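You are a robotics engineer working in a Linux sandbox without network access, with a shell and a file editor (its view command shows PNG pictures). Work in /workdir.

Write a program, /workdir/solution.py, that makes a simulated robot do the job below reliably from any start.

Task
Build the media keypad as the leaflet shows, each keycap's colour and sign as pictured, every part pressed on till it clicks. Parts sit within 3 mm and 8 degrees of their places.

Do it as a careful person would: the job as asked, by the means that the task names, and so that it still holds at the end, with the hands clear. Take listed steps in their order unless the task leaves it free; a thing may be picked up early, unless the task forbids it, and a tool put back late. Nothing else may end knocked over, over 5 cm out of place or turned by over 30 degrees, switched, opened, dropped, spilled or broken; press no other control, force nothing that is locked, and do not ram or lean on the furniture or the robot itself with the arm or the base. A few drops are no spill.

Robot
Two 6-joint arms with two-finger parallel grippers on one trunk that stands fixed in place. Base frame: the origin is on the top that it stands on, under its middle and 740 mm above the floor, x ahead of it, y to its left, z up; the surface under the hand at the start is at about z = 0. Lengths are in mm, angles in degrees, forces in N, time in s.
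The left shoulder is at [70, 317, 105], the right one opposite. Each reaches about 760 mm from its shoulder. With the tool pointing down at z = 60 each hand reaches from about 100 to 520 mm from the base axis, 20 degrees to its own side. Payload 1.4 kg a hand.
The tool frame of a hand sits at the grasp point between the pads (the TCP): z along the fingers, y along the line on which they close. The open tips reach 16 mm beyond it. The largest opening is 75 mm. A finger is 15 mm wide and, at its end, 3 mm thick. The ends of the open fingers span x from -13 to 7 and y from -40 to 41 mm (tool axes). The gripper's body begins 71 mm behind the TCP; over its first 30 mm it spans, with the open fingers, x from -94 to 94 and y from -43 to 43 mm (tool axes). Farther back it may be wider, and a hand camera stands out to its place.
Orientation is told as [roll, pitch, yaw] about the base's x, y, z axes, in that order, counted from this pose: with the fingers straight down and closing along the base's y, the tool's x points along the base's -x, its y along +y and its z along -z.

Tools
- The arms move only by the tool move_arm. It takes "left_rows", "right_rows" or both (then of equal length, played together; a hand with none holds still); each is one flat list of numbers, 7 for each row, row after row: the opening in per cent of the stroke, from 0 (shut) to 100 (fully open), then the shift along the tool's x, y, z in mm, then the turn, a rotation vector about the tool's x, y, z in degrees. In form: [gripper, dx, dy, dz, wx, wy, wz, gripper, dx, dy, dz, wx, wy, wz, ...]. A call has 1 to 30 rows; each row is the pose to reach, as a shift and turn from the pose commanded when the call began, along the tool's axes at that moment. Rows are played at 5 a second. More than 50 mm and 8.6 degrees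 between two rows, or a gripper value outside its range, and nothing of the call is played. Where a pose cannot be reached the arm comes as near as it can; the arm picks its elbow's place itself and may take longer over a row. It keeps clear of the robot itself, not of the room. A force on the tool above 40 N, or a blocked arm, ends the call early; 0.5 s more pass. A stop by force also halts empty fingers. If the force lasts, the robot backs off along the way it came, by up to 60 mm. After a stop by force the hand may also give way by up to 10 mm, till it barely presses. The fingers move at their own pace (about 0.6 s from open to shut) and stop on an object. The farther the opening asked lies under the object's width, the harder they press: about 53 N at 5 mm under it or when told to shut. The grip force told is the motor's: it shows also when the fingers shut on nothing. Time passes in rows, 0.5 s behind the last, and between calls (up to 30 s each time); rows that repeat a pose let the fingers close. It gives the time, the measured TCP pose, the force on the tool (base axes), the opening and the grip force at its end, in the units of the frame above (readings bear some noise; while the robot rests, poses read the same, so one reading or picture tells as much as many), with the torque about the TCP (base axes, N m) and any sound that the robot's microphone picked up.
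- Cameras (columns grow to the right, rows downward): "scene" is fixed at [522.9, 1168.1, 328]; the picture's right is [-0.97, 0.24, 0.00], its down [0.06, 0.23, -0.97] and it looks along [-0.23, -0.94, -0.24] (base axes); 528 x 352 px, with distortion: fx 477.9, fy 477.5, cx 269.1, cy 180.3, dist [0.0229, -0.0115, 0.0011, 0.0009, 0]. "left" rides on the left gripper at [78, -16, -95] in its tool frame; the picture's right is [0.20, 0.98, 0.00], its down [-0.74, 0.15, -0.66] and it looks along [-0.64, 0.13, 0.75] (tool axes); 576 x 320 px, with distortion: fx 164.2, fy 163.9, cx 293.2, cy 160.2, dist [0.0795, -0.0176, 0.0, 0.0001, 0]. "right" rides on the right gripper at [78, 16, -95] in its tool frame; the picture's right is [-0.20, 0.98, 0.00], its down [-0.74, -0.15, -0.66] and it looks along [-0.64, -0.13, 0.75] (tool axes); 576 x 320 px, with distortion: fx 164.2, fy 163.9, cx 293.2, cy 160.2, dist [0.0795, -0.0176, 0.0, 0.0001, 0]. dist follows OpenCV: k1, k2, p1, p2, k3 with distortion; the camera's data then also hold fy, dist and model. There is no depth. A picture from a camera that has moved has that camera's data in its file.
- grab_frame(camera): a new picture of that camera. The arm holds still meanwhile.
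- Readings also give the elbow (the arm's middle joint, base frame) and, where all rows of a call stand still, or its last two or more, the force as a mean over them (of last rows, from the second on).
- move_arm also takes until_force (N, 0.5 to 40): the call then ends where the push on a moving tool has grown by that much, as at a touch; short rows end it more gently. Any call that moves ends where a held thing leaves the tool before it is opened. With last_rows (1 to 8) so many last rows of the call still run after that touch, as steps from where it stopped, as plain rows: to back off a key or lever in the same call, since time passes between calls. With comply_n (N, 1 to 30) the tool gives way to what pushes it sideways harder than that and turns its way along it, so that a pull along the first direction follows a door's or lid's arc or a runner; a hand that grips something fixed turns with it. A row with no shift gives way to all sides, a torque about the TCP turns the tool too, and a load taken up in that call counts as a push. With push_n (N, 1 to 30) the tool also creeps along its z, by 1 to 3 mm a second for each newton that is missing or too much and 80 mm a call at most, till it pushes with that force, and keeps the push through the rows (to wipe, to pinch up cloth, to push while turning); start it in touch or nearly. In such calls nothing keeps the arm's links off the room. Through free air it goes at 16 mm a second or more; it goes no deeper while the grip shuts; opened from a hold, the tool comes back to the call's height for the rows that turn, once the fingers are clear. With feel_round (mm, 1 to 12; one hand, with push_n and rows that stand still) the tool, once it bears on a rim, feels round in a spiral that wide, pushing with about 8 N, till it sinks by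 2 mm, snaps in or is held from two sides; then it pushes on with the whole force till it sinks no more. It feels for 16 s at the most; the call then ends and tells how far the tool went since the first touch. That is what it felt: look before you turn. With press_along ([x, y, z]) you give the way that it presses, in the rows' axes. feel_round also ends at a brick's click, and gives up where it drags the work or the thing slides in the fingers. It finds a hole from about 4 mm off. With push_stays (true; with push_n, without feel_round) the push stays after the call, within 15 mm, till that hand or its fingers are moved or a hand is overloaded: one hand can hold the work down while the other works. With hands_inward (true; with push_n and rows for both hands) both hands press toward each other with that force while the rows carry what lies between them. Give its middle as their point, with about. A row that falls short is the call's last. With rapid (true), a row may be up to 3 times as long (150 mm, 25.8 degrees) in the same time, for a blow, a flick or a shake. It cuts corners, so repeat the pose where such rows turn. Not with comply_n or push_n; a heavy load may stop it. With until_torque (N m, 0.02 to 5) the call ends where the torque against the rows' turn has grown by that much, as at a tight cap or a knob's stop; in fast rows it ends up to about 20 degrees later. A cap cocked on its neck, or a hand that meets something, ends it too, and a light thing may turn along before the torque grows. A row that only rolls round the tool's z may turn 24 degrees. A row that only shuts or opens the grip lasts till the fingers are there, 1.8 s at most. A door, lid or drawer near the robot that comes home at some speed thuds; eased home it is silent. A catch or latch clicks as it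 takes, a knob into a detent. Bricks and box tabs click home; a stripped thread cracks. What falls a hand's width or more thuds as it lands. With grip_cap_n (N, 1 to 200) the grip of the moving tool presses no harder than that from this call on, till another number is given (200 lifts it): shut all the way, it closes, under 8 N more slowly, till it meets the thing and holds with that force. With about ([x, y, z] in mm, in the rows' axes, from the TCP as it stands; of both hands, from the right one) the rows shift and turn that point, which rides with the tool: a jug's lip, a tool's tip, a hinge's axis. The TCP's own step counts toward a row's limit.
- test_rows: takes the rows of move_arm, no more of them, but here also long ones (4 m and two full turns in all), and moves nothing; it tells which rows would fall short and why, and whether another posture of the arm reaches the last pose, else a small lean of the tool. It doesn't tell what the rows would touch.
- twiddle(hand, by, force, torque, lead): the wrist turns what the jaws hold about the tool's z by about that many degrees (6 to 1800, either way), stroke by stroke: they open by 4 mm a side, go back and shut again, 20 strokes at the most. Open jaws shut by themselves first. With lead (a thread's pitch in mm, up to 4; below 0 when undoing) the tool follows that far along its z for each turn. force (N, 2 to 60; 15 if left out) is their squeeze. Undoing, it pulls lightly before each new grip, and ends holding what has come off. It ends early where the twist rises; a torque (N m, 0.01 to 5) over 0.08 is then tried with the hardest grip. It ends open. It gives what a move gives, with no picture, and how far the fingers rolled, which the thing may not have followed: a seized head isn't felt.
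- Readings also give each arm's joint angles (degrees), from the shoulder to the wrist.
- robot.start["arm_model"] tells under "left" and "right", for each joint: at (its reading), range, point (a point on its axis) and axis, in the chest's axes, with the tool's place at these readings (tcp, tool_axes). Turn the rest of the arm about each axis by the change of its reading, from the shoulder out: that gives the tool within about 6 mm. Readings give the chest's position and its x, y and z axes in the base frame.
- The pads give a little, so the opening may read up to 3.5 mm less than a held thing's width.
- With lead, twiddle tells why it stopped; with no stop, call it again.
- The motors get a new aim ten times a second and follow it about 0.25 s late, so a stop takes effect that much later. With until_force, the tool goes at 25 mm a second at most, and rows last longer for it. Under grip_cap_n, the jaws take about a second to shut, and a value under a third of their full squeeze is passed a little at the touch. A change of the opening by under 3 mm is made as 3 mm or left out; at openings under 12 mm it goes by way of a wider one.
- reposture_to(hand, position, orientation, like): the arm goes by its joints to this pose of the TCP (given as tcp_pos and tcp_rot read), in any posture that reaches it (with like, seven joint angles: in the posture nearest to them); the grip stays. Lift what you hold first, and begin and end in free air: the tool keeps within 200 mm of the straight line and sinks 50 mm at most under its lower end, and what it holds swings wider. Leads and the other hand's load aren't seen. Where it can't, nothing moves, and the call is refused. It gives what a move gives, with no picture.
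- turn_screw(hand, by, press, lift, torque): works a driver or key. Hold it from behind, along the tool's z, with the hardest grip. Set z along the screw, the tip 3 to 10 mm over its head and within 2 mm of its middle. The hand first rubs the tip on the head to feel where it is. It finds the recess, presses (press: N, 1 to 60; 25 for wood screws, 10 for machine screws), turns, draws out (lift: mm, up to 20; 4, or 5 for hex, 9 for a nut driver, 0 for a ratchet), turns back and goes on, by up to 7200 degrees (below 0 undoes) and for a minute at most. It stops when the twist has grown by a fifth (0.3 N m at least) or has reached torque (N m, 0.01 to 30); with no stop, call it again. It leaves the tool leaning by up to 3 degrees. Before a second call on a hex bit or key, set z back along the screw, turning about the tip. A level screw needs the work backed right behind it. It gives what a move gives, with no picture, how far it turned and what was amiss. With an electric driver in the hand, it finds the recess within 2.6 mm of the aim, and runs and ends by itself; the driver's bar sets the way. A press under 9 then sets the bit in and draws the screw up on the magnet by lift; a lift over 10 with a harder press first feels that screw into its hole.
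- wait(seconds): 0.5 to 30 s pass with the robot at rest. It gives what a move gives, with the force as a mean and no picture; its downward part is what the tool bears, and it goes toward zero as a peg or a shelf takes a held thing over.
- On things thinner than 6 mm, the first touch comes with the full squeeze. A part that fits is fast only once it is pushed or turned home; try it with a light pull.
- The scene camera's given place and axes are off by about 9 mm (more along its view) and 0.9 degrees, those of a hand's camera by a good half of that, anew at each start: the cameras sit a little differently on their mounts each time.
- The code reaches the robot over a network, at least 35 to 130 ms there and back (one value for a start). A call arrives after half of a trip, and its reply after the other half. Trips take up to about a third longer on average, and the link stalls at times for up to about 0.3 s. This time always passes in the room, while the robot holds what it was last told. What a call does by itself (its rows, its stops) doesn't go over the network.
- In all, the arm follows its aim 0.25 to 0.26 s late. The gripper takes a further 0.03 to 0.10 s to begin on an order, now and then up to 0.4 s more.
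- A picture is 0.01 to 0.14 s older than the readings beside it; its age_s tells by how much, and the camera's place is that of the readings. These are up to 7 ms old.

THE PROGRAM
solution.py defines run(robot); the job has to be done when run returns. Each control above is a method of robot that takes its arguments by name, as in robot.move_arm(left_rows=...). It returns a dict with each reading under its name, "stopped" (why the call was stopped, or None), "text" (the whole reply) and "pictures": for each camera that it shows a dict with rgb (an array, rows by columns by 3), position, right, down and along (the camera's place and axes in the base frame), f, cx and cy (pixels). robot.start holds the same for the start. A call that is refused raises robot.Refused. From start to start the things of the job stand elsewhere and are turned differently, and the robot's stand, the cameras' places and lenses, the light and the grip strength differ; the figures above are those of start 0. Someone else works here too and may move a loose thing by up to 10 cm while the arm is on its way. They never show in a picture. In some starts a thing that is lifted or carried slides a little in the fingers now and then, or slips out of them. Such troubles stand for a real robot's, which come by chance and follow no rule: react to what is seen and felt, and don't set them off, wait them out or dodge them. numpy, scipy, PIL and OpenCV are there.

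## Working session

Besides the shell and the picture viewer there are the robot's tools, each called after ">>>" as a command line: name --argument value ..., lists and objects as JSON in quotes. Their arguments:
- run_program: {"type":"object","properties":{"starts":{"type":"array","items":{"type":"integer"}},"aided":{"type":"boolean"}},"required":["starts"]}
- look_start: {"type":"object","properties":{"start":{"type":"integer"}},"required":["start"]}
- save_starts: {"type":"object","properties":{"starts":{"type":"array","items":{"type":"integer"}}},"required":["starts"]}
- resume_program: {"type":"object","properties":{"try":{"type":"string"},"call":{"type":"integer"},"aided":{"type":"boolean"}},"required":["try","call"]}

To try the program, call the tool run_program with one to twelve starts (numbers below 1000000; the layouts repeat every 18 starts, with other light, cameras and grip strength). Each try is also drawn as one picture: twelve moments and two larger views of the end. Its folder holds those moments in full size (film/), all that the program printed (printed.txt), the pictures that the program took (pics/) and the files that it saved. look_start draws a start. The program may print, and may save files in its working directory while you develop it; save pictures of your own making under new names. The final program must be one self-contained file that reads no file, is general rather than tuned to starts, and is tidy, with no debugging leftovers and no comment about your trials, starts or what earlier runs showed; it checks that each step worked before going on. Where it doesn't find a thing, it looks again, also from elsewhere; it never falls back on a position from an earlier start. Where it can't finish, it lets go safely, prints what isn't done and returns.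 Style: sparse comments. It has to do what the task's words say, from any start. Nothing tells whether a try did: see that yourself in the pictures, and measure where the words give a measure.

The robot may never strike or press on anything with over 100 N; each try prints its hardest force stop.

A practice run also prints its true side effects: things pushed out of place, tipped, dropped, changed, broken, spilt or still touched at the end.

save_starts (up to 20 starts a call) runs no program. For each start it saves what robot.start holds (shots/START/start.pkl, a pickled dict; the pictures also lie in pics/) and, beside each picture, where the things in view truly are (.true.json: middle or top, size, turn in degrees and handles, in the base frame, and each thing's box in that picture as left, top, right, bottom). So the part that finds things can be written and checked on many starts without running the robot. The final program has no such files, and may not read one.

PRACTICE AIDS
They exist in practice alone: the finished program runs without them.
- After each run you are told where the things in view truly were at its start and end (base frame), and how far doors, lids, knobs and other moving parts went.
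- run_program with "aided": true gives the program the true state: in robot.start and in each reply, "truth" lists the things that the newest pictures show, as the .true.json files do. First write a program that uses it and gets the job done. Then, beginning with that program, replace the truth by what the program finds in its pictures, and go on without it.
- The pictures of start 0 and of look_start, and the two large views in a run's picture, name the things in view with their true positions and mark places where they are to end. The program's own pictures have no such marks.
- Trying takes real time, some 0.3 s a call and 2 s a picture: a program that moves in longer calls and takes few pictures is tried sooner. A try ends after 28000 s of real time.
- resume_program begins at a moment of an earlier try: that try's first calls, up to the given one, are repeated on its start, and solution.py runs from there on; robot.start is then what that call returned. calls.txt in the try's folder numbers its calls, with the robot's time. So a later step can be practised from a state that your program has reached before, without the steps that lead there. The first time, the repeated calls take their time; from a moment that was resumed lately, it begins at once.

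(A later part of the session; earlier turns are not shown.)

```bash
cd /workdir; cat src/d_arm.py src/d_view.py src/e_hand.py
```

```text
class Arm:
    """Kinematics of the left arm, from the robot's own description."""

    JOINTS = [0, 1, 3, 4, 5, 6]

    def __init__(self, start):
        model, chest = start["arm_model"]["left"], np.array(start["chest position"])
        self.rest, self.limits, self.points, self.axes = (
            np.array(model[key], float)[self.JOINTS] for key in ("at", "range", "point", "axis"))
        self.points += chest
        self.axes /= np.linalg.norm(self.axes, axis=1, keepdims=True)
        self.tool = frame(squared(np.array(model["tool_axes"]).T), model["tcp"] + chest)
        self.root = self.points[0] * (1, 1, 0)
        gap = self.points[4] - self.points[5]
        self.wrist = place(inverse(self.tool), self.points[5] + self.axes[5] * (gap @ self.axes[5]))
        self.length = np.linalg.norm(np.diff([*self.points[1:4], place(self.tool, self.wrist)], axis=0), axis=1).sum()

    def chain(self, q):
        """The tool's pose, and a point and the direction of each joint's axis."""
        R, t = np.eye(3), np.zeros(3)
        points, axes = np.empty((6, 3)), np.empty((6, 3))
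        for i, step in enumerate(self.axes * (q - self.rest)[:, None]):
            points[i], axes[i] = R @ self.points[i] + t, R @ self.axes[i]
            R = R @ turn(step)
            t = points[i] - R @ self.points[i]
        return frame(R, t) @ self.tool, points, axes

    def pose(self, q):
        return self.chain(q)[0]

    def rates(self, q, point=None):
        """The tool's pose, and how a point on it shifts and turns for a degree of each joint."""
        T, points, axes = self.chain(q)
        return T, np.vstack([np.radians(cross(axes, (T[:3, 3] if point is None else point) - points)).T, axes.T])

    def solve(self, T, near=None):
        """Joint angles for a pose, or None if it lies beyond the arm's length."""
        if norm(place(T, self.wrist) - self.points[1]) > self.length:
            return None
        if near is None:
            swung = heading(place(T, self.wrist) - self.root) - heading(place(self.tool, self.wrist) - self.root)
            near = np.array([self.rest[0] + wrap(swung) * self.axes[0, 2], 35, 120, 50, 90, 0])
            near[5] = turn_vector(T[:3, :3] @ self.pose(near)[:3, :3].T) @ self.chain(near)[2][5]
        q = np.array(near, float)
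        for _ in range(25):
            now, J = self.rates(q)
            error = offset(T, now)
            if norm(error) < 0.01:
                q[5] = wrap(q[5])
                return q
            step = np.linalg.solve(J.T @ J + 1e-4 * np.eye(6), J.T @ error)
            q += step * min(1, 25 / np.abs(step).max())
        return None

    def room(self, q):
        """Degrees left to the nearest joint limit."""
        return -99 if q is None else float(np.minimum(q - self.limits[:, 0], self.limits[:, 1] - q).min())

    def weight(self, q):
        """Gravity's torque at each joint."""
        T, p, axes = self.chain(q)
        centres = np.array([(p[1] + p[2]) / 2, (p[2] + p[3]) / 2, p[3], p[5], place(T, (-44, 0, -95))])
        loads = np.triu(np.ones((6, 5)), -1) * [1.4, 1.0, 0.5, 0.4, 0.7] * 9.81e-3
        return (cross(loads @ centres - loads.sum(1)[:, None] * p, -Z) * axes).sum(1)


TABLE = np.array([130, 152, 114], np.float32)


def tones(rgb):
    r, g, b = np.moveaxis(rgb, -1, 0) + 6
    return (r - g) / (r + g), (g - b) / (g + b), (r + g + b) / 3


class View:
    """A picture with its colours balanced on the table's green, and what each pixel looks like."""

    def __init__(self, picture, lens=None, balance=None):
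        self.lens, self.light = lens or Lens(picture), 1.0
        self.pose = frame(squared(np.c_[picture["right"], picture["down"], picture["along"]]), picture["position"])
        self.rgb = picture["rgb"].astype(np.float32)
        soft = blur(self.rgb, 1.0)
        r, g, b = soft.transpose(2, 0, 1)
        green = (g > r * 0.99) & (g > b * 1.12) & (g < r * 1.5) & (g > 45)
        if balance is None:
            balance = TABLE / np.median(soft[green], 0) if green.any() else np.ones(3, np.float32)
        elif green.mean() > 0.12:
            balance = 0.8 * balance + 0.2 * TABLE / np.median(soft[green], 0)
        self.balance = balance
        self.rgb *= balance
        self.valid = np.ones(self.lens.shape, np.float32)
        warm, yellowish, bright = tones(blur(self.rgb, 0.6))
        table = ramp(-warm, 0.005, 0.045) * ramp(yellowish, 0.03, 0.08) * ramp(warm, -0.17, -0.12)
        orange = ramp(warm, 0.18, 0.26) * ramp(yellowish, 0.1, 0.2)
        grey = ramp(-abs(warm - 0.02), -0.1, -0.06) * ramp(-abs(yellowish - 0.06), -0.14, -0.08) * (1 - table)
        high = cv2.morphologyEx(bright, cv2.MORPH_CLOSE, np.ones((25, 25), np.uint8))
        usual = cv2.medianBlur(np.clip(bright, 0, 255).astype(np.uint8), 61)
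        white = grey * ramp(bright / usual, 1.1, 1.3)
        self.looks = {"table": table * ramp(bright, 30, 45), "orange": orange * ramp(bright, 30, 45), "white": white,
                      "grey": grey * ramp(bright, 55, 85), "tray": (grey - white) * ramp(bright, 40, 60),
                      "paper": grey * ramp(bright, 130, 230), "dark": ramp(1 - bright / high, 0.15, 0.55),
                      "black": ramp(-bright, -110, -80) * (1 - orange) * (1 - table)}
        for name in ("blue", "green", "purple", "yellow", "red"):
            own = tones(np.array(PAINT[name], np.float32))
            self.looks[name] = ramp(-np.hypot(warm - own[0], yellowish - own[1]), -0.26, -0.14) * ramp(bright, 30, 45)
        self.looks["copper"] = ramp(warm, 0.1, 0.15) * ramp(yellowish, 0.18, 0.26)
        self.looks["other"] = np.maximum(1 - table - orange, 0)

    def pixels(self, points):
        return self.lens.project(place(inverse(self.pose), points))

    def beneath(self, pixel, height):
        """The point at that height which a pixel shows."""
        ray = self.pose[:3, :3] @ cv2.getRectSubPix(self.lens.rays, (1, 1), tuple(map(float, pixel)))[0, 0]
        return self.pose[:3, 3] + ray * (height - self.pose[2, 3]) / min(ray[2], -0.05)

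    def shows(self, points):
        """The share of the points that are in the picture and not behind the fingers."""
        return float(self.sample(self.valid, np.array(points)[None]).mean())

    def sample(self, image, points):
        """The image's values at a grid of points; zero outside the picture."""
        uv = self.pixels(points).astype(np.float32)
        return cv2.remap(image, uv[..., 0], uv[..., 1], cv2.INTER_LINEAR)

    def outline(self, pieces, pose):
        """Marks the pixels that the pieces cover."""
        mask = np.zeros(self.lens.shape, np.uint8)
        for piece in pieces:
            a, b = piece.points[piece.edges.T]
            uv = self.pixels(place(pose, np.vstack([a, (a + b) / 2])))
            cv2.fillConvexPoly(mask, cv2.convexHull(np.clip(uv * 16, -3e4, 3e4).astype(np.int32)), 1, shift=4)
        return mask

    def hide(self, pieces, pose, margin=0):
        self.valid = self.valid * (1 - cv2.dilate(self.outline(pieces, pose), np.ones((2 * margin + 1,) * 2, np.uint8)))


def border(z, w, d, count=6):
    corners = np.array(oblong(z, w, d))
    return np.vstack([np.linspace(a, b, count, endpoint=False) for a, b in zip(corners, np.roll(corners, 1, 0))])


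def search(views, probes, centre, radius, cell, yaws):
    """The places on the table where probes (look, weight, points) fit the views, best first, with scores up to 1."""
    pad = int(max(np.linalg.norm(np.array(points)[:, :2], axis=1).max() for _, _, points in probes) / cell) + 2
    half = int(radius / cell)
    steps = np.arange(-half - pad, half + pad + 1) * cell
    x, y = np.meshgrid(centre[0] + steps, centre[1] + steps, indexing="ij")
    maps, seen, taps = {}, {}, []
    for look, weight, points in probes:
        for point in points:
            z = round(point[2])
            if (look, z) not in maps:
                grid = np.dstack([x, y, np.full_like(x, z)])
                if z not in seen:
                    seen[z] = sum(v.sample(v.valid, grid) for v in views)
                total = sum(v.sample((2 * v.looks[look] - 1) * v.valid, grid) for v in views)
                maps[look, z] = blur(total / np.maximum(seen[z], 1), 0.5), np.minimum(seen[z], 1)
            taps.append((*maps[look, z], weight / len(points), point))
    size, spots = 2 * half + 1, np.array([tap[3] for tap in taps])
    scores, whole = np.zeros((len(yaws), size, size), np.float32), sum(abs(weight) for _, weight, _ in probes)
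    for score, yaw in zip(scores, yaws):
        shown = np.zeros_like(score)
        for (image, mask, weight, _), (i, j, _) in zip(taps, np.round(place(spin(0, 0, yaw), spots) / cell).astype(int) + pad):
            score += weight * image[i:i + size, j:j + size]
            shown += abs(weight) * mask[i:i + size, j:j + size]
        score /= 0.25 * whole + 0.75 * np.maximum(shown, 0.3 * whole)
    near = int(14 / cell)
    while True:
        k, i, j = np.unravel_index(scores.argmax(), scores.shape)
        yield float(scores[k, i, j]), shift(x[i + pad, 0], y[0, j + pad], 0) @ spin(0, 0, yaws[k])
        scores[:, max(i - near, 0):i + near + 1, max(j - near, 0):j + near + 1] = -1
PLAY = np.array([0.21, 0.52, 0.48, 0.24, 0.26, 0.24])
GIVE = 1.9


class Gauge:
    """Learns from flat things on the table how the true arm differs from its readings."""

    def __init__(self, arm):
        self.arm, self.marks = arm, {}
        self.state = np.r_[np.zeros(12), 0.16, 0, 0, 0, 0.12, 0.06, -1, 0, -1.3, 0, 0, 0]
        self.spread = np.diag(np.r_[0, [2.0] * 5, 0, 0.12, 0.12, 0.3, 0.3, 0, 0.05, 0, 0, 0.03, 0.05, 0.04,
                                    [1.5] * 3, [0.3] * 3] ** 2)

    def bend(self, q, side):
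        return self.state[:6] + self.state[6:12] * self.arm.weight(q) - self.state[12:18] * side

    def flange(self):
        return nudge(np.eye(4), self.state[18:24])

    def hand(self, q, side):
        return self.arm.pose(q + self.bend(q, side)) @ self.flange()

    def mark(self, name):
        x, y, z, yaw = self.state[self.marks[name]]
        return shift(x, y, z) @ spin(0, 0, yaw)

    def loosen(self, name, mm, degrees):
        index = self.marks[name]
        self.spread[index, index] += np.array([mm, mm, 0, degrees]) ** 2

    def rates(self, q, side, point):
        """How each unknown shifts and turns the hand at a point, and how each joint does."""
        hand, J = self.hand(q, side), self.arm.rates(q + self.bend(q, side), point)[1]
        R, H = hand[:3, :3], np.zeros((6, len(self.state)))
        H[:, :18] = np.hstack([J, J * self.arm.weight(q), -J * side])
        H[:3, 18:21], H[3:, 21:24] = R, R
        H[:3, 21:24] = np.radians(cross(R.T, point - hand[:3, 3])).T
        return H, J

    def touch(self, q, side, point, height):
        """Learns that a point of the hand is at a known height."""
        h = self.rates(q, side, point)[0][2]
        gain = self.spread @ h / (h @ self.spread @ h + 0.7 ** 2)
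        self.state = self.state + gain * (height - point[2])
        self.spread -= np.outer(gain, h @ self.spread)

    def learn(self, name, height, view, fit):
        seen = inverse(view.hand) @ fit.pose
        if name not in self.marks:
            self.marks[name] = np.arange(4) + len(self.state)
            self.state = np.r_[self.state, fit.pose[:2, 3], height, heading(fit.pose[:3, 0])]
            self.spread = np.pad(self.spread, (0, 4))
            self.spread[self.marks[name], self.marks[name]] = np.array([100, 100, 0.3, 30]) ** 2
        before, q, side = self.state.copy(), view.q, view.side
        for _ in range(3):
            pose = self.hand(q, side) @ seen
            H, J = self.rates(q, side, pose[:3, 3])
            H[[0, 1, 2, 5], self.marks[name]] = -1
            noise = 4 * np.linalg.inv(fit.information + 1e-3 * np.eye(6)) + 0.07 ** 2 * J @ J.T
            noise += np.diag(np.repeat([0.4, 0.15], 3) ** 2)
            surprise = offset(self.mark(name), pose) + H @ (self.state - before)
            total = H @ self.spread @ H.T + noise
            gain = self.spread @ H.T @ np.linalg.inv(total)
            self.state = before + gain @ surprise
        self.spread -= gain @ total @ gain.T
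        return math.sqrt(surprise @ np.linalg.solve(total, surprise))


class Hand:
    """The left hand: where it truly is, how to move it, and what its camera sees."""

    def __init__(self, robot):
        self.robot, self.arm = robot, Arm(robot.start)
        self.gauge = Gauge(self.arm)
        self.q, self.lag, self.side, self.opening = self.arm.rest, np.zeros(6), np.zeros(6), 75.0
        self.snapped = False
        self.note(robot.start, self.q)
        view = View(robot.start["pictures"]["left"])
        self.lens, self.balance, self.mount = view.lens, None, None
        self.drawn_mount = inverse(self.arm.pose(self.q)) @ view.pose

    def note(self, reply, aim):
        R = Rotation.from_euler("xyz", reply["left_tcp_rot"], degrees=True).as_matrix() @ np.diag([-1.0, 1, -1])
        self.reply, self.width = reply, reply["left_width"]
        self.force = np.array(reply.get("left_mean force") or reply["left_force"])
        self.blocked = self.force[2] > 2.2
        self.snapped |= any(sound in str(reply.get("heard")) for sound in ("snap", "click"))
        self.follow(frame(R, reply["left_tcp_pos"]), np.array(reply["left_joint angles"])[Arm.JOINTS], aim)

    def follow(self, tool, rough, aim):
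        q = self.arm.solve(tool, rough)
        q = rough if q is None or np.abs(q - rough).max() > 1 else q
        self.side = np.clip(self.side + (q - self.q) / 0.15, -1, 1)
        trail = np.where(np.abs(q - self.q) > 0.15, np.sign(q - self.q), aim - q)
        self.q, self.lag = q, np.clip(trail, -PLAY, PLAY)

    @property
    def pose(self):
        return self.gauge.hand(self.q, self.side)

    def joints(self, pose, near=None):
        """The readings at which the hand is at that pose, or None."""
        q = self.arm.solve(pose @ inverse(self.gauge.flange()), near)
        return None if q is None else q - self.gauge.bend(q, 0)

    def send(self, aims, sunk=None, **options):
        """Commands joint angles; a hand that bears on something has its command sunk into it, which is taken back."""
        sunk = self.blocked * min(self.force[2], 6) * GIVE if sunk is None else sunk
        for first in range(0, len(aims), 30):
            origin = inverse(raised(self.arm.pose(self.q + self.lag), -sunk * (first == 0)))
            steps = [origin @ self.arm.pose(aim) for aim in aims[first:first + 30]]
            rows = [float(v) for step in steps for v in (self.opening / 0.75, *step[:3, 3], *turn_vector(step))]
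            self.note(self.robot.move_arm(left_rows=rows, **options), aims[first:first + 30][-1])
            if self.reply["stopped"]:
                return False
        return True

    def aims(self, stations, stride):
        """Commands that lead through these joint angles, leading each joint by its play."""
        aims, last = [self.q + self.lag], self.q - self.gauge.state[12:18] * self.side
        for q in stations:
            way = np.where(np.abs(q - last) > 0.04, np.sign(q - last), 0)
            lead = way * (PLAY + self.gauge.state[12:18])
            still = np.clip(aims[-1], last - 1.5 * PLAY, last + 1.5 * PLAY)
            start, aim = np.where(way, last + lead, still), np.where(way, q + lead, still)
            steps = [self.arm.rates(between)[1] @ (aim - start) for between in np.linspace(start, aim, 3)]
            count = int(max(max(norm(step[:3]) / stride, norm(step[3:]) / 6.5) for step in steps)) + 1
            aims += list(np.linspace(start, aim, count + 1)[1:])
            last = np.where(way, q, last)
        return aims[1:]

    def go(self, poses, stride=30, rest=0, **options):
        stations = [self.joints(pose) for pose in poses]
        if any(self.arm.room(q) < 0 for q in stations):
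            return False
        aims = self.aims(stations, stride)
        return self.send(aims + aims[-1:] * rest, **options)

    def creep(self, pose, point, weights):
        """The small step of the fewest joints that brings a point of the hand there; the others rest mid-play."""
        now, slack = self.pose, self.gauge.state[12:18]
        J = self.arm.rates(self.q + self.gauge.bend(self.q, self.side), place(now, point))[1] * weights[:, None]
        error = offset(pose @ shift(*point), now @ shift(*point)) * weights
        options = []
        for used in itertools.product((0, 1), repeat=6):
            A = J * used
            step = np.linalg.solve(A.T @ A + 0.05 * np.eye(6), A.T @ error)
            lead = (np.sign(step) * (PLAY + slack) - slack * self.side) * used
            risk = np.linalg.norm(J, axis=0) * (0.2 * np.abs(lead - self.lag) + 0.03) * used
            options.append((norm(A @ step - error) ** 2 + norm(risk) ** 2 + 9 * (not any(used)), step + lead))
        return self.q + min(options, key=lambda option: option[0])[1]

    def settle(self, pose, sideways=0.6, upright=1.0, tries=6, point=(2, 0, 16)):
        """Creeps up on a pose until a point of the hand is where it belongs."""
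        weights = np.array([1, 1, sideways / upright, 0.4, 0.4, 0.4])
        for _ in range(tries):
            error = offset(pose @ shift(*point), self.pose @ shift(*point))
            if norm(error[:2]) < sideways and abs(error[2]) < upright and norm(error[3:]) < 2.2:
                return True
            if not (self.go([pose]) if norm(error) > 12 else self.send([self.creep(pose, point, weights)])):
                break
        return False

    def slant(self, point):
        """How a point moves for each millimetre that the shoulder alone lowers it."""
        rate = self.arm.rates(self.q, point)[1][:3, 1]
        return rate / -rate[2]

    def sink(self, depth):
        """Lowers the hand by the shoulder alone, which keeps the other joints' play out of it."""
        lag = self.lag * self.blocked
        lag[1] = max(lag[1], PLAY[1])
        turned = np.eye(6)[1] * depth / -self.arm.rates(self.q)[1][2, 1]
        aims = list(np.linspace(self.q + lag, self.q + lag + turned, int(depth / 3) + 2)[1:])
        return self.send(aims + aims[-1:] * 2, 0)

    def ease(self):
        """Takes back a push without moving."""
        for _ in range(4):
            if self.force[2] > 3:
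                self.stay(3, min(0.8 * GIVE * self.force[2], 40))

    def stay(self, rows, sunk=0, **options):
        return self.send([self.q + self.lag] * rows, sunk, **options)

    def grip(self, opening):
        self.opening = opening
        self.stay(3)

    def look(self):
        view = View(self.robot.grab_frame(camera="left")["pictures"]["left"], self.lens, self.balance)
        self.follow(view.pose @ inverse(self.drawn_mount), self.q, self.q + self.lag)
        view.q, view.side, self.balance = self.q, self.side, view.balance
        if self.mount is None:
            self.find_fingers(view)
        self.locate(view).hide(finger_pieces(self.width, more=1.0), view.hand)
        return view

    def locate(self, view):
        view.hand = self.gauge.hand(view.q, view.side)
        view.pose = view.hand @ self.mount
        return view

    def find_fingers(self, view):
        """Measures where the camera sits on the hand."""
        view.pose = self.drawn_mount
        fit = Fit(Model(finger_pieces(self.width)), [view], np.eye(4), (5, 0.1), ((8, 8), (4, 8), (2, 6), (1, 8)))
        self.mount = inverse(fit.pose) @ self.drawn_mount
```

```bash
cd /workdir; cat src/f_kinds.py src/f_things.py src/g_room.py
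```

```text
class Kind:
    """A sort of part: its shape, its looks, the ways it can lie and where it is held."""

    def __init__(self, name, model, looks, rests, core, tips, fold=1, foot=0.0, home=0, never=None, enough=0.3):
        self.name, self.model, self.fold, self.foot, self.never, self.enough = name, model, fold, foot, never, enough
        self.upper = Model([piece for piece in model.pieces if piece.high[2] > 0])
        self.shown = Model(self.upper.pieces + [Piece([oblong(-foot - 3, *core[:2]), oblong(-1.5, *core[:2])], "mask")] * (foot > 0))
        self.low, self.high = model.corners.min(0), model.corners.max(0)
        self.middle, self.radius = (self.low + self.high) / 2, norm(self.high - self.low) / 2
        self.rests, self.home = [spin(*rest) for rest in rests], spin(home, 0, 0)[2, :3]
        self.core, self.tips, self.looks = core, tips, list(looks)
        disc, ring = circle(9, 8, n=6), circle(9, 2 * self.radius + 10)
        self.probes = [(look, weight * sign, points) for look, weight in looks.items()
                       for sign, points in ((1, disc), (-1, ring))]

    def bottom(self, pose):
        return place(pose, self.model.corners)[:, 2].min()

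    def centre(self, pose):
        return place(pose, self.middle)

    def sighted(self, pose, eye, spot, floor, sunk=False):
        """The pose shifted to lie on a floor, on the line of sight to a spot."""
        height = floor + self.centre(pose)[2] - (pose[2, 3] if sunk else self.bottom(pose))
        return shift(*eye + (spot - eye) * (height - eye[2]) / (spot[2] - eye[2]) - self.centre(pose)) @ pose

    def settled(self, pose):
        """The pose it falls into when let go on the table, and by how many degrees."""
        ups = [(rest @ spin(0, 0, a))[2, :3] for rest in self.rests for a in range(0, 360, 360 // self.fold)]
        fall = min((swing(pose[:3, :3] @ up, Z) for up in ups), key=norm)
        pose = nudge(pose, np.r_[0, 0, 0, fall])
        return shift(0, 0, -self.bottom(pose)) @ pose, norm(fall)


SWITCH = Kind("switch", switch_model(), {"red": 1, "grey": 1, "other": 1}, [(0, 0, 0), (79, 0, 0), (113, 0, 0)],
              core=(15.6, 15.6, 2.8), tips=0.2, fold=4, foot=6.2)
CAPS = [Kind(colour + " keycap", cap_model(colour), {colour: 1},
             [(0, 0, 0), (105, 0, 0), (-105, 0, 0), (0, 105, 0), (0, -105, 0), (180, 0, 0)],
             core=(18, 18, 4.4), tips=2.0, never="red" if colour == "white" else None, enough=0.25)
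        for colour in SIGNS]
DISPLAY = Kind("display", display_model(), {"black": 1, "other": 0.5},
               [(0, 0, 0), (24, 0, 0), (90, 0, 0), (-90, 0, 0), (-59, 0, 0), (180, 0, 0), (0, 90, 0), (0, -90, 0)],
               core=(34, 20, 9.8), tips=3.0, foot=6.6, home=15, enough=0.25)
KNOB = Kind("knob", knob_model(), {"copper": 1}, [(0, 0, 0), (90, 0, 0)], core=(22, 22, 13.3), tips=4.0, fold=24,
            enough=0.62)
KINDS = [SWITCH, *CAPS, DISPLAY, KNOB]


class Site:
    """A part's place in the case, and the heights above it at which a part catches, may have missed, and clears."""

    def __init__(self, name, kind, at, seat, heights, fine):
        self.name, self.kind, self.pose, self.in_row = name, kind, shift(*at, seat), at in HOLES
        (self.catch, self.doubt, self.entry, self.clear), self.fine = heights, fine
        self.pieces = [piece.moved(self.pose) for piece in kind.upper.pieces]


SITES = [Site(f"switch {i + 1}", SWITCH, at, 0.0, (1.7, 4.8, 6.2, 8.7), 0.6) for i, at in enumerate(HOLES)]
SITES += [Site(kind.name, kind, at, 6.6, (1.0, 3.2, 3.7, 11.5), 0.6) for kind, at in zip(CAPS, HOLES)]
SITES += [Site("display", DISPLAY, SLOT_BODY, 0.0, (5.0, 8.5, 6.6, 9.5), 0.45),
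          Site("knob", KNOB, SHAFT, 2.0, (7, 11, 9.2, 12), 0.45)]


class Part:
    """A loose part, where it is thought to lie."""

    def __init__(self, kind, pose):
        self.kind, self.merit = kind, 1.0
        self.lay(pose)

    def lay(self, pose):
        self.pose, self.centre, self.block = pose, self.kind.centre(pose), prism(place(pose, self.kind.model.corners))

    def refine(self):
        return self


class Sighting(Part):
    """A part as one view shows it: the best of all the ways it could lie at a spot."""

    def __init__(self, kind, view, spot, floors):
        self.kind, self.view, self.eye, self.leans, self.merit = kind, view, view.pose[:3, 3], False, 0
        self.ground = ["table"] + ["orange"] * (kind is not KNOB)
        self.ground += ["tray"] * any(height in (TRAY_FLOOR, CASE_HEIGHT) for height, _ in floors)
        self.around = spot + np.array(circle(-7, 2 * kind.radius + 10) + circle(9, 2 * kind.radius + 10))
        self.spot, self.patches = spot, {floor: Patch(view, self.model(floor), self.around, 1, self.ground) for floor in floors}
        trials = self.tried(kind.rests[:1], 15)
        if self.merit < max(0.5, kind.enough):
            self.tried(kind.rests[1:], 30, trials)

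    def tried(self, rests, step, trials=()):
        """Slides the part over the picture in each way of lying, and takes the best."""
        kind, view, spot, trials = self.kind, self.view, self.spot, list(trials)
        reach = int(view.lens.f * 0.6 * kind.radius / norm(spot - self.eye)) + 1
        for (floor, patch), rest in itertools.product(self.patches.items(), rests):
            span = 360 // kind.fold if abs(rest[2, 2]) > 0.999 else 360
            for yaw in range(0, span, step) if rest[2, 2] > 0.999 or not floor[1] else ():
                pose = kind.sighted(spin(0, 0, yaw) @ rest, self.eye, spot, *floor)
                score, slid = patch.slide(pose, reach)
                pose = kind.sighted(pose, self.eye, view.beneath(view.pixels(spot) + slid, spot[2]), *floor)
                trials.append((score, pose, floor))
        trials.sort(key=lambda trial: -trial[0])
        if trials:
            self.take(*trials[0][1:])
        return trials

    def model(self, floor):
        return self.kind.upper if floor[1] else self.kind.model

    def take(self, pose, floor):
        kind = self.kind
        self.lay(pose)
        self.floor, self.merit = floor, self.patches[floor].merit(pose)
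        if kind.never:
            top = place(pose, circle(kind.high[2], 4))
            self.merit -= float(self.view.sample(self.view.looks[kind.never], top[None]).mean())

    def fit(self, pose, floor, tilt, plan):
        guess = self.kind.sighted(pose, self.eye, self.kind.centre(pose), *floor)
        fit = Fit(self.model(floor), [self.view], guess, (8, 8, 0.2 + tilt / 20, tilt, tilt, 30), plan,
                  around=self.around, ground=self.ground)
        fit.floor = floor
        fit.cost += 0.1 * fit.area * (fit.pose[2, 2] < 0.8) - 0.5 * fit.patches[0].slide(fit.pose, 0)[0]
        return fit

    def refine(self):
        """Fits the likeliest different poses closely, at rest and leaning."""
        trials, chosen = self.tried(self.kind.rests, 15), []
        for upright in (True, False):
            group = []
            for _, pose, floor in trials:
                if len(group) < 6 and (pose[2, 2] > 0.8) == upright and all(
                        floor != other or norm(offset(pose, near)[3:]) > 25 for near, other in group):
                    group.append((pose, floor))
            chosen += group
        fits = sorted((self.fit(*trial, 1, ((1, 8),)) for trial in chosen), key=lambda fit: fit.cost)
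        resting = fits[0]
        for _ in range(2):
            fits = [self.fit(fit.pose, fit.floor, 15, ((1, 6),)) for fit in fits[:4]]
        leaning = min(fits, key=lambda fit: fit.cost)
        self.leans = leaning.cost < resting.cost - 0.12 * resting.area - 8
        self.found = leaning if self.leans else resting
        self.take(self.found.pose, self.found.floor)
        return self
def at_height(z, places):
    return [(x, y, z) for x, y in places]


def case_probes(filled=0):
    holes = at_height(CASE_HEIGHT, HOLES[filled:] + [SLOT])
    plain = at_height(CASE_HEIGHT, [(x, y) for x in (14, 54) for y in (-20, 0, 20)] + [(x, 0) for x, _ in HOLES[:3]])
    return [("grey", 1, border(CASE_HEIGHT, 118, 78)), ("grey", -0.5, border(CASE_HEIGHT, 140, 100)),
            ("table", 0.5, border(0, 146, 106)), ("grey", 0.5, plain), ("dark", -0.5, plain),
            ("dark", len(holes) / 7, holes)]


def holder_probes():
    return [("orange", 1, border(12, 192, 88, 8)), ("orange", -1, border(12, 218, 114, 8))]


def tray_probes():
    return [("grey", 1, border(6, 214, 114, 8)), ("table", 1, border(4, 244, 144, 8)),
            ("paper", -0.5, border(6, 150, 90, 4))]


def leaflet_face():
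    """The printed face's frame in the leaflet's own: x along its foot, y up its slope."""
    return shift(0, -96, 0) @ spin(63, 0, 0)


def leaflet_probes():
    def rim(side, low, high):
        return place(leaflet_face(), [(x, low, 0) for x in np.linspace(-200, 200, 12)]
                     + [(x, y, 0) for x in (-side, side) for y in (40, 100, 160, 220, 280)]
                     + [(x, high, 0) for x in (-100, 0, 100)])

    return [("paper", 1, rim(204, 6, 290)), ("paper", -1, rim(218, -8, 306)),
            ("table", 0.5, [(x, -108, 0) for x in np.linspace(-200, 200, 12)])]
def finger_points():
    """One finger's surface, with y counted outward from its pad."""
    points = []
    for z in (16.8, 13, 10, 7, 4, 0, -5, -12, -20, -30, -42, -52):
        back, front, inner, outer, rear = (np.interp(z, FINGER[:, 0], column) for column in FINGER.T[1:])
        for share in np.linspace(0, 1, 5 if z > 5 else 7):
            x = front + (back - front) * share
            points += [(x, inner, z), (x, outer + (rear + 1 - outer) * share, z)]
    return np.array(points)


def box_points(low, high, counts):
    return np.array(list(itertools.product(*(np.linspace(*ends) for ends in zip(low, high, counts)))))


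TIPS = finger_points()
BODY = np.vstack([box_points((-94, -43, -150), (-20, 43, -71), (3, 3, 3)),
                  box_points((-20, -60, -101), (30, 60, -66), (2, 4, 2)),
                  box_points((64, -30, -110), (94, -2, -80), (2, 2, 2)),
                  circle(-170, 120, n=8), circle(-240, 120, n=8)])
OUTLINE = np.vstack([BODY, box_points((-4, -20, 16), (8, 20, 16), (2, 2, 1)), oblong(-50, 72, 90, (-28, 0))])
HEADROOM = 50.0


def fingers_at(*widths):
    return np.vstack([TIPS * (1, side, 1) + (0, side * width / 2, 0) for width in widths for side in (1, -1)])


class Block:
    """A box that the hand keeps clear of."""

    def __init__(self, pose, low, high, margin=0.0):
        low, high = np.array(low, float), np.array(high, float)
        self.pose = pose @ shift(*(low + high) / 2)
        self.inward, self.half, self.margin = inverse(self.pose), (high - low) / 2, margin

    def gap(self, points):
        beyond = np.abs(place(self.inward, points)) - self.half
        return float((np.linalg.norm(np.maximum(beyond, 0), axis=1) + np.minimum(beyond.max(1), 0)).min()) - self.margin

    def under(self, points, aside):
        """The height of an upright block, widened a little, beneath each point."""
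        within = (np.abs(place(self.inward, points))[:, :2] < self.half[:2] + aside).all(1)
        return within * (self.pose[2, 3] + self.half[2])


def prism(points):
    (x, y), (w, d), yaw = cv2.minAreaRect(np.float32(points[:, :2]))
    return Block(shift(x, y, 0) @ spin(0, 0, yaw), (-w / 2, -d / 2, 0), (w / 2, d / 2, points[:, 2].max()))


def gap(blocks, points):
    return min(block.gap(points) for block in blocks)


class Stuck(Exception):
    """A step could not be done."""


class Room:
    """What stands on the table, and the ways past it."""

    def __init__(self, hand):
        self.hand, self.arm, self.low, self.parts = hand, hand.arm, {}, []
        self.tall = {"pole": Block(np.eye(4), (-1, -1, 0), (1, 1, 600), 52),
                     "base": Block(shift(*self.arm.root), (-1, -1, 0), (1, 1, 165), 66)}
        self.dice = np.random.default_rng(0)

    def allows(self, q, pose, slack=0.0):
        return (self.arm.room(q) > 4 - slack / 3 and 14 - slack < q[2] < 147 + slack / 2
                and gap(self.tall.values(), place(pose, OUTLINE)) > -slack)

    def reaches(self, *poses):
        return all(self.allows(self.hand.joints(pose), pose) for pose in poses)

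    def blocks(self, near, without=None):
        blocks = sum(self.low.values(), [part.block for part in self.parts if part is not without])
        return [block for block in blocks if block.gap([near]) < 170]

    @staticmethod
    def headroom(blocks, points, aside):
        """How far the points can go straight down."""
        points = points[points[:, 2] < points[:, 2].min() + 40]
        return float((points[:, 2] - np.max([0 * points[:, 2]] + [b.under(points, aside) for b in blocks], 0)).min())

    def floor(self, point):
        tops = [self.low[name][0] for name in ("case", "holder", "tray") if name in self.low]
        return max([0.0] + [2 * top.half[2] for top in tops if top.gap([np.r_[point[:2], 2]]) < 0])

    def floors(self, kind, eye, spot):
        """What a part seen at a spot could lie on, and whether it would be sunk into it."""
        floors = []
        for height in (0, TRAY_FLOOR, HOLDER_HEIGHT, CASE_HEIGHT):
            point = eye + (spot - eye) * (height + 6 - eye[2]) / (spot[2] - eye[2])
            if any(abs(self.floor(point + aside) - height) < 0.1 for aside in circle(0, 10, n=6)):
                floors += [(height, sunk) for sunk in (False, True) if not sunk or kind.foot and height > 10]
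        return floors or [(0, False)]

    def unhidden(self, view, spot):
        """The view without those pixels of the holder that may lie in front of a spot beside it."""
        if "holder" not in self.low or not -5 < self.low["holder"][0].gap([spot * (1, 1, 0.6)]) < 30:
            return view
        view, rays = copy.copy(view), view.lens.rays @ view.pose[:3, :3].T
        distance = np.hypot(rays[..., 0], rays[..., 1]) * (HOLDER_HEIGHT - view.pose[2, 3]) / np.minimum(rays[..., 2], -0.05)
        nearer = distance < norm((spot - view.pose[:3, 3])[:2]) + 3
        orange = cv2.morphologyEx(np.uint8(view.looks["orange"] > 0.5), cv2.MORPH_OPEN, np.ones((5, 5), np.uint8))
        view.valid = view.valid * ~(nearer & (cv2.dilate(orange, np.ones((3, 3), np.uint8)) > 0))
        return view

    def above(self, pose, load=()):
        """The pose lifted until the fingertips and their load pass over everything low."""
        lowest = place(pose, np.vstack([OUTLINE, *load]))[:, 2].min()
        return shift(0, 0, max(HEADROOM - lowest, 0)) @ pose

    def free(self, start, goal, points, floor):
        for q in np.linspace(start, goal, int(np.abs(goal - start).max() / 3) + 3)[1:-1]:
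            pose = self.hand.gauge.hand(q, 0)
            if not self.allows(q, pose, 6) or place(pose, points)[:, 2].min() < floor:
                return False
        return True

    def route(self, start, goal, load):
        points = np.vstack([OUTLINE, *load])
        floor = min([HEADROOM] + [place(self.hand.gauge.hand(q, 0), points)[:, 2].min() for q in (start, goal)]) - 4
        if self.free(start, goal, points, floor):
            return [goal]
        for spread in np.linspace(2, 25, 400):
            via = start + (goal - start) * self.dice.uniform(0.2, 0.8) + self.dice.normal(0, spread, 6)
            if self.free(via, goal, points, floor) and self.free(start, via, points, floor):
                return [via, goal]
        raise Stuck("no clear way for the arm")

    def lift(self, load=()):
        """Straight up out of the low things, as far as the arm reaches."""
        hand = self.hand
        for share in (1, 0.7, 0.4):
            pose = nudge(hand.pose, share * offset(self.above(hand.pose, load), hand.pose))
            if pose[2, 3] < hand.pose[2, 3] + 4:
                return True
            if self.allows(hand.joints(pose), pose, 8):
                return hand.go([pose], stride=14)
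        return True

    def travel(self, pose, load=()):
        hand = self.hand
        if not self.lift(load):
            return False
        aims = hand.aims(self.route(hand.q, hand.joints(pose), load), 34)
        return hand.send(aims + aims[-1:])

    def lookout(self, point, distance, yaw, pitch, beyond, load):
        """A pose near the one asked from which the hand's camera sees a point well, or None."""
        facing = shift(*point) @ spin(0, 0, heading(point - self.arm.root))
        options = itertools.product(range(-20, 41, 10), (1, 0.6, 0), (0, 40, 80, -40), (0, 25, -25, 70, -70))
        for lean, share, back, aside in sorted(options, key=lambda o: abs(o[0] - pitch) + abs(yaw) * (1 - o[1]) / 2
                                               + abs(o[2]) / 3 + abs(o[3])):
            pose = (facing @ shift(-back, 0, 0) @ spin(0, -lean, 0) @ spin(0, 0, yaw * share + aside)
                    @ shift(beyond, 0, distance) @ DOWN)
            pose = self.above(pose, load)
            if self.reaches(pose):
                return pose
        return None
```

```bash
cd /workdir; cat src/h_survey.py src/i_plan.py
```

```text
class Survey:
    """Finds the things on the table, and gauges the arm on the case and the holder."""

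    HEIGHTS = {"case": CASE_HEIGHT, "holder": HOLDER_HEIGHT}
    ENOUGH = {"case": 0.5, "holder": 0.6, "tray": 0.68, "leaflet": 0.3}

    def __init__(self, robot):
        self.robot, self.hand = robot, Hand(robot)
        self.room, self.gauge = Room(self.hand), self.hand.gauge
        self.scene = View(robot.start["pictures"]["scene"])
        self.views, self.places, self.seated, self.held, self.dropped = [], {}, [], None, False
        self.probes = {"case": case_probes(), "holder": holder_probes(), "tray": tray_probes(),
                       "leaflet": leaflet_probes()}
        self.grid = np.dstack(np.meshgrid(np.arange(0.0, 800, 5), np.arange(0.0, 800, 5), [0], indexing="ij"))
        self.green = np.zeros(self.grid.shape[:2], np.float32)

    @property
    def load(self):
        return [place(self.held.pose, self.held.kind.model.corners)] if self.held else []

    def look(self):
        view = self.hand.look()
        self.views = self.views[-11:] + [view]
        near = np.linalg.norm(self.grid - view.pose[:3, 3], axis=2) < 420
        self.green = np.maximum(self.green, near * view.sample(view.looks["table"] * view.valid, self.grid))
        return view

    def look_at(self, point, distance, yaw=0, pitch=10, beyond=20):
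        pose = self.room.lookout(np.asarray(point, float), distance, yaw, pitch, beyond, self.load)
        if pose is not None:
            self.room.travel(pose, self.load)
        return self.look()

    def sweep(self, yaw=0):
        """Views of all the table within reach."""
        for reach, headings in ((220, (60, 15, -30, -70)), (400, (-15, 15, 45)), (560, (40, 15))):
            for towards in headings:
                yield self.look_at(self.room.arm.root + turn(Z * (towards + yaw / 5)) @ X * reach, 100, yaw)

    def seek(self, name, views, near=None, radius=130):
        """The likeliest place of a large thing, with its score."""
        centre, radius = (self.room.arm.root, 700) if near is None else (near[:3, 3], radius)
        yaws = np.arange(0, 360 if name in ("case", "leaflet") else 180, 4)
        if name in self.gauge.marks:
            yaws = heading(self.places[name][:3, 0]) + np.arange(-44, 45, 4)
        _, rough = next(search(views, self.probes[name], centre, radius, 5.0, yaws))
        return self.adjust(name, views, rough, 12)

    def adjust(self, name, views, pose, radius):
        yaws = heading(pose[:3, 0]) + np.arange(-5, 5.1)
        return next(search(views, self.probes[name], pose[:3, 3], radius, 1.5, yaws))

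    def set(self, name, pose, margin=10):
        self.places[name] = pose = level(pose, self.HEIGHTS.get(name, 0)) if name != "case" else pose
        foot = level(pose, 0)
        if name == "leaflet":
            self.room.tall[name] = Block(foot @ leaflet_face(), (-210, 0, -120), (210, 297, 0), margin)
            self.room.low[name] = [Block(foot, (-210, -96, 0), (210, 96, 3))]
        elif name == "tray":
            self.room.low[name] = [Block(foot, (-115, -65, 0), (115, 65, TRAY_FLOOR))]
            self.room.low[name] += [Block(foot, (x - w, y - d, 0), (x + w, y + d, 9)) for x, y, w, d in (
                (113, 0, 3, 65), (-113, 0, 3, 65), (0, 63, 115, 3), (0, -63, 115, 3))]
        elif name == "holder":
            self.room.low[name] = [Block(foot, (-102, -50, 0), (102, 50, HOLDER_HEIGHT))]
        else:
            self.room.low[name] = [Block(foot, (-64, -44, 0), (64, 44, CASE_HEIGHT)),
                                   Block(foot @ shift(*SHAFT, 0), (-3, -3, 0), (3, 3, 28.5))]
            self.room.low[name] += [prism(place(pose @ site.pose, site.kind.model.corners)) for site in self.seated]

    def guesses(self, name):
        if name in self.places:
            yield self.places[name]
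        scene = View(self.robot.grab_frame(camera="scene")["pictures"]["scene"], self.scene.lens)
        for views in itertools.chain([[scene], [self.hand.locate(view) for view in self.views]], zip(self.sweep())):
            score, pose = self.seek(name, views) if views else (0, None)
            if score > 0.7 * self.ENOUGH[name]:
                yield pose

    def find(self, name):
        """Sees a large thing from the hand: where it was last seen, else anywhere."""
        for pose in self.guesses(name):
            for _ in range(3):
                view = self.look_at(pose[:3, 3], *((70, 0, 10, 20) if name == "case" else (100, 0, 15, 0)))
                score, found = self.seek(name, [view], pose)
                if score < 0.7 * self.ENOUGH[name]:
                    break
                if score > self.ENOUGH[name] and norm(offset(found, pose)[:2]) < 50:
                    self.set(name, level(found, self.HEIGHTS.get(name, 0)))
                    return view
                pose = found
        raise Stuck(f"the {name} is not to be seen")

    def fit(self, name, view, pose, slack):
        """The case's or the holder's pose near a guess, with what lies on them left out."""
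        view = copy.copy(view)
        if self.held:
            view.hide(self.held.kind.model.pieces, view.hand @ self.held.pose, 2)
        if name == "holder":
            other = cv2.morphologyEx(np.uint8(view.looks["other"] > 0.5), cv2.MORPH_OPEN, np.ones((5, 5), np.uint8))
            view.valid = view.valid * (1 - cv2.dilate(other, np.ones((7, 7), np.uint8)))
        model = holder_model() if name == "holder" else case_model(sum((site.pieces for site in self.seated), []))
        guess = level(pose, self.HEIGHTS[name])
        return Fit(model, [view], guess, slack, ((2, 10), (1, 10)), around=place(guess, model.corners))

    def calibrate(self, name, view):
        """Lets the gauge learn from one view of the case or the holder."""
        score, rough = self.adjust(name, [view], self.places[name], 40)
        if score > 0.8 * self.ENOUGH[name]:
            turns = (0,) if name in self.gauge.marks or name == "case" else (0, 180)
            fit = min((self.fit(name, view, rough @ spin(0, 0, a), (8, 3)) for a in turns), key=lambda fit: fit.cost)
            self.gauge.learn(name, self.HEIGHTS[name], view, fit)
            for known in self.gauge.marks:
                self.set(known, self.gauge.mark(known))

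    def track(self, name, view):
        """Follows a large thing in a view; false if it is not where it was."""
        score, rough = self.adjust(name, [view], self.places[name], 9)
        if score < 0.8 * self.ENOUGH[name]:
            return False
        if name in self.HEIGHTS:
            slack = (4, 4, 0.4, 0.15, 0.15, 2) if name == "case" else (3, 3, 0.1, 0.05, 0.05, 1)
            fits = [self.fit(name, view, pose, slack) for pose in (self.places[name], rough)]
            self.tracked = min(fits, key=lambda fit: fit.cost / fit.area)
            self.set(name, self.tracked.pose)
        return True

    def see_leaflet(self, margin):
        score, pose = self.seek("leaflet", [self.hand.locate(view) for view in self.views], self.places.get("leaflet"))
        if score > self.ENOUGH["leaflet"]:
            self.set("leaflet", pose, margin)

    def begin(self):
        for name in self.probes:
            score, pose = self.seek(name, [self.scene])
            if score > 0.8 * self.ENOUGH[name]:
                self.set(name, level(pose, self.HEIGHTS.get(name, 0)), 50)
        for name, shots in (("case", ((60, 70, 0, 35), (60, -70, 10, 35), (45, 0, -10, 30))),
                            ("holder", ((70, -60, 25, 20), (70, 60, 25, 20)))):
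            self.calibrate(name, self.find(name))
            self.see_leaflet(25)
            for shot in shots:
                self.calibrate(name, self.look_at(self.places[name][:3, 3], *shot))
        self.find("tray")
        self.see_leaflet(10)
        for view in self.views[-4:]:
            self.notice(self.hand.locate(view), KINDS)

    def plausible(self, view, spot, kind):
        eye = view.pose[:3, 3]
        return (norm(spot - eye) < 300 and view.shows(spot + circle(0, 1.6 * kind.radius)) > 0.75
                and gap(self.room.tall.values(), np.linspace(eye, spot, 12)[3:]) > 0
                and (self.dropped or self.room.low["case"][0].gap([spot]) > 3)
                and all(norm((spot - place(self.places["case"], site.pose[:3, 3]))[:2]) > site.kind.radius + 3
                        for site in self.seated))

    def notice(self, view, kinds, centre=None, radius=170):
        """Renews the list of loose parts from a view."""
        centre = view.beneath(view.lens.centre - (0, 40), 9) if centre is None else centre
        eye, found = view.pose[:3, 3], []
        for kind in kinds:
            hits = itertools.takewhile(lambda hit: hit[0] > 0.25, search([view], kind.probes, centre, radius, 2.5, [0]))
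            spots = (pose[:3, 3] + 9 * Z for _, pose in hits)
            for spot in itertools.islice((spot for spot in spots if self.plausible(view, spot, kind)), 10):
                found.append(Sighting(kind, self.room.unhidden(view, spot), spot, self.room.floors(kind, eye, spot)))
        found = sorted((part for part in found if part.merit > part.kind.enough), key=lambda part: -part.merit)
        old = [part for part in self.room.parts if not (
            part.kind in kinds and np.abs(part.centre - centre)[:2].max() < radius - 8
            and norm(part.centre - eye) < 210 and self.plausible(view, part.centre, part.kind))]
        self.room.parts = []
        for part in found + old:
            if all(norm((part.centre - other.centre)[:2]) > (part.kind.radius + other.kind.radius) / 2
                   for other in self.room.parts):
                self.room.parts.append(part)
        return [part for part in found if part in self.room.parts]


def hand_frame(closing, pitch):
    """The hand's attitude that closes along a direction, pitched away from its camera."""
    down = unit(closing * closing[2] - Z)
    return frame(np.c_[cross(closing, down), closing, down]) @ spin(0, -pitch, 0)


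PITCHES = (0, 7, -7, 14, -14, 21, -21, 28, -28, 34, -34, 40, 45, 50)
UPS = np.array([hand_frame(Y, pitch)[2, :3] for pitch in PITCHES[:-1]])


class Held:
    """A part between the fingers: its pose in the hand, and whether that is known well."""

    def __init__(self, kind, pose, sure=True):
        self.kind, self.pose, self.sure = kind, pose, sure


class Grasp:
    def __init__(self, kind, core, faces, closing, pitch, aside):
        self.kind, self.core, self.faces, self.pitch = kind, core, faces, pitch
        self.width, self.skew = faces[1], angle(closing, core[:3, 1])
        attitude = hand_frame(closing, pitch)
        point = core[:3, 3] + Z * (kind.tips - faces[2] / 2 - abs(pitch) / 20) + cross(closing, -Z) * aside
        self.pose = shift(*point) @ attitude @ shift(-1.85 - 6 * np.clip(pitch / 30, -1, 1), 0, -16)
        self.align = np.r_[0, 0, 0, swing(core[:3, 1], closing)]

    def held(self, hand, pose):
        """The part's pose in the hand once the fingers have squared and centred it."""
        core = inverse(pose) @ self.core
        squared_core = inverse(hand) @ pose @ core
        squared_core = nudge(squared_core, np.r_[0, -squared_core[1, 3], 0, swing(squared_core[:3, 1], Y)])
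        return squared_core @ inverse(core)

    def cover(self):
        """The area of a gripped face that lies on a pad."""
        length, _, height = self.faces
        x, _, z = place(inverse(self.pose) @ self.core, FACE * (length, 0, height)).T
        return length * height * float(((z < 15.5) & (x < 7.5) & (x > z - 20)).mean())


FACE = box_points((-0.45, 0, -0.44), (0.45, 0, 0.44), (10, 1, 8))


class Planner:
    """Chooses grasps, ways into the case, and places to put a part down for a better grasp."""

    def __init__(self, survey):
        self.survey, self.room, self.hand = survey, survey.room, survey.hand
        self.failed = []

    def insertion(self, site, held):
        """The seated part's pose in the case that suits the hand best, or None."""
        options, load = [], [place(held, site.kind.model.corners)]
        for a in range(0, 360, 360 // site.kind.fold):
            way = site.pose @ spin(0, 0, a) @ inverse(held)
            pose = self.survey.places["case"] @ way
            if (angle(way[:3, 2], -Z) < 18 and (abs(way[1, 1]) > 0.9 or not site.in_row)
                    and self.room.reaches(pose, self.room.above(pose, load))):
                options.append((abs(self.hand.joints(pose)[5]), a))
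        return site.pose @ spin(0, 0, min(options)[1]) if options else None

    def candidates(self, kind, pose, exact):
        round_part = kind.fold > 4
        for a in range(0, 360, 15 if round_part else 90):
            core = pose @ spin(0, 0, a) @ shift(0, 0, kind.core[2] / 2)
            faces, axis = np.array(kind.core)[[1, 0, 2] if a % 180 == 90 else [0, 1, 2]], core[:3, 1]
            slope = 90 - angle(axis, Z)
            twists = (0,) if exact or round_part and pose[2, 2] > 0.8 else (0, 14, -14, 27, -27)
            for twist, rise in itertools.product(twists, {slope} if exact else {slope, 0, 10, -10}):
                closing = turn(Z * (heading(axis) + twist)) @ turn(-Y * rise) @ X
                if abs(rise) < 32 and angle(closing, axis) < 30:
                    for pitch, aside in itertools.product(PITCHES, (0,) if exact else (0, 4, -4)):
                        grasp = Grasp(kind, core, faces, closing, pitch, aside)
                        grasp.inside = grasp.held(grasp.pose, pose)
                        left = math.degrees(math.acos(min((UPS @ grasp.inside[:3, :3] @ kind.home).max(), 1)))
                        grasp.direct = grasp.skew < 3 and not aside and angle(grasp.inside[:3, 2], -Z) < 15.5
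                        grasp.cost = (grasp.skew / 7 + abs(pitch) / 25 + abs(rise) / 15 + abs(aside) / 3
                                      + max(left - 10, 0) / 8 + 6 * (not grasp.direct))
                        yield grasp

    def weigh(self, grasp, site, pose, blocks):
        """Adds what the surroundings cost, lifting the grasp clear of them."""
        if not self.room.reaches(grasp.pose, self.room.above(grasp.pose)):
            return math.inf
        corners = place(inverse(grasp.pose) @ pose, grasp.kind.model.corners)
        nominal, options = grasp.pose, []
        for spare, aside, extra in ((4.5, 2.5, 0), (3, 1.8, 1.5), (2.2, 1.0, 4)):
            opening = 2 * (np.abs(corners[:, 1]).max() + spare)
            points = place(nominal, np.vstack([fingers_at(opening, (opening + grasp.width) / 2, grasp.width), BODY]))
            room = self.room.headroom(blocks, points, aside)
            lift = max(0.5 - room, 0)
            grasp.pose = shift(0, 0, lift) @ nominal
            cover = grasp.cover()
            edgy = self.room.headroom(blocks, place(nominal, fingers_at(opening)), -1) > room + 1
            if cover > 1.5:
                options.append((extra + max(22 - cover, 0) / 5 + 8 / cover + 2 * edgy, opening, lift, None if edgy else room + lift))
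        if not options:
            return math.inf
        cost, grasp.opening, lift, grasp.drop = min(options, key=lambda option: option[0])
        grasp.pose = shift(0, 0, lift) @ nominal
        if grasp.direct and self.insertion(site, grasp.held(grasp.pose, pose)) is None:
            cost += 6
        steps = [offset(grasp.pose, other) for other in self.failed]
        cost += 3 * sum(norm(step[:2]) < 12 and norm(step[3:]) < 12 for step in steps)
        return grasp.cost + cost + max(12 - self.hand.arm.room(self.hand.joints(grasp.pose)), 0) / 8

    def grasp(self, site, pose, part=None, exact=False, like=None):
        """The best grasp of a part lying at a pose, or None."""
        blocks, best, lowest = self.room.blocks(pose[:3, 3], part), None, math.inf
        grasps = list(self.candidates(site.kind, pose, exact))
        for grasp in grasps:
            grasp.cost += 0 if like is None else min(norm(offset(grasp.pose, like.pose)[3:]) / 10, 2)
        for grasp in sorted(grasps, key=lambda grasp: grasp.cost):
            if grasp.cost >= lowest:
                break
            grasp.cost = self.weigh(grasp, site, pose, blocks)
            if grasp.cost < lowest:
                best, lowest = grasp, grasp.cost
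        return best

    def spots(self):
        """Free places on the table, the roomiest first."""
        root, options = self.room.arm.root, []
        green = 5 * cv2.distanceTransform(np.pad(np.uint8(self.survey.green > 0.5), (0, 1)), cv2.DIST_L2, 5)
        for reach, towards in itertools.product(range(220, 420, 20), range(-55, 70, 5)):
            spot = root + turn(Z * towards) @ X * reach
            free = min(gap(self.room.blocks(spot) + list(self.room.tall.values()), [spot + 2 * Z]), 60,
                       green[max(int(spot[0] / 5), 0), max(int(spot[1] / 5), 0)])
            if free > 25:
                tried = sum(norm((pose[:3, 3] - spot)[:2]) < 40 for pose in self.failed)
                options.append((abs(reach - 310) / 8 + norm(spot - self.hand.pose[:3, 3]) / 40 + 20 * tried - free, spot))
        chosen = []
        for _, spot in sorted(options, key=lambda option: option[0]):
            if all(norm(spot - other) > 60 for other in chosen):
                chosen.append(spot)
        return chosen[:5]

    def put_down(self, site, held):
        """The hand's pose that leaves the part on the table as handy as can be."""
        kind, options = held.kind, []
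        corners = place(held.pose, kind.model.corners)
        points = np.vstack([corners, fingers_at(self.hand.width, self.hand.width + 10)])
        for rank, spot in enumerate(self.spots()):
            blocks = self.room.blocks(spot)
            for yaw in (0, 30, -30, 60, -60, 90, -90):
                closing = turn(Z * (heading(spot - self.room.arm.root) + yaw)) @ Y
                attitudes = [hand_frame(closing, pitch) for pitch in PITCHES[:-1]]
                tried = 0
                for attitude in sorted(attitudes, key=lambda T: angle((T @ held.pose)[:3, :3] @ kind.home, Z)):
                    middle = kind.centre(attitude @ held.pose)
                    pose = shift(*(spot - middle)[:2], -place(attitude, points)[:, 2].min()) @ attitude
                    rest, fall = kind.settled(pose @ held.pose)
                    if (tried < 2 and fall < 32 and self.room.headroom(blocks, place(pose, BODY), 8) > 8
                            and self.room.headroom(blocks, place(pose, points), 8) > -0.1
                            and self.room.reaches(pose, self.room.above(pose, [corners]))):
                        tried += 1
                        after = self.grasp(site, rest, exact=True)
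                        options.append((rank + fall / 6 + abs(yaw) / 60 + (after.cost if after else 30), pose, rest))
            if options and min(option[0] for option in options) < rank + 5:
                break
        if not options:
            raise Stuck("no free place to put a part down")
        return min(options, key=lambda option: option[0])[1:]
```

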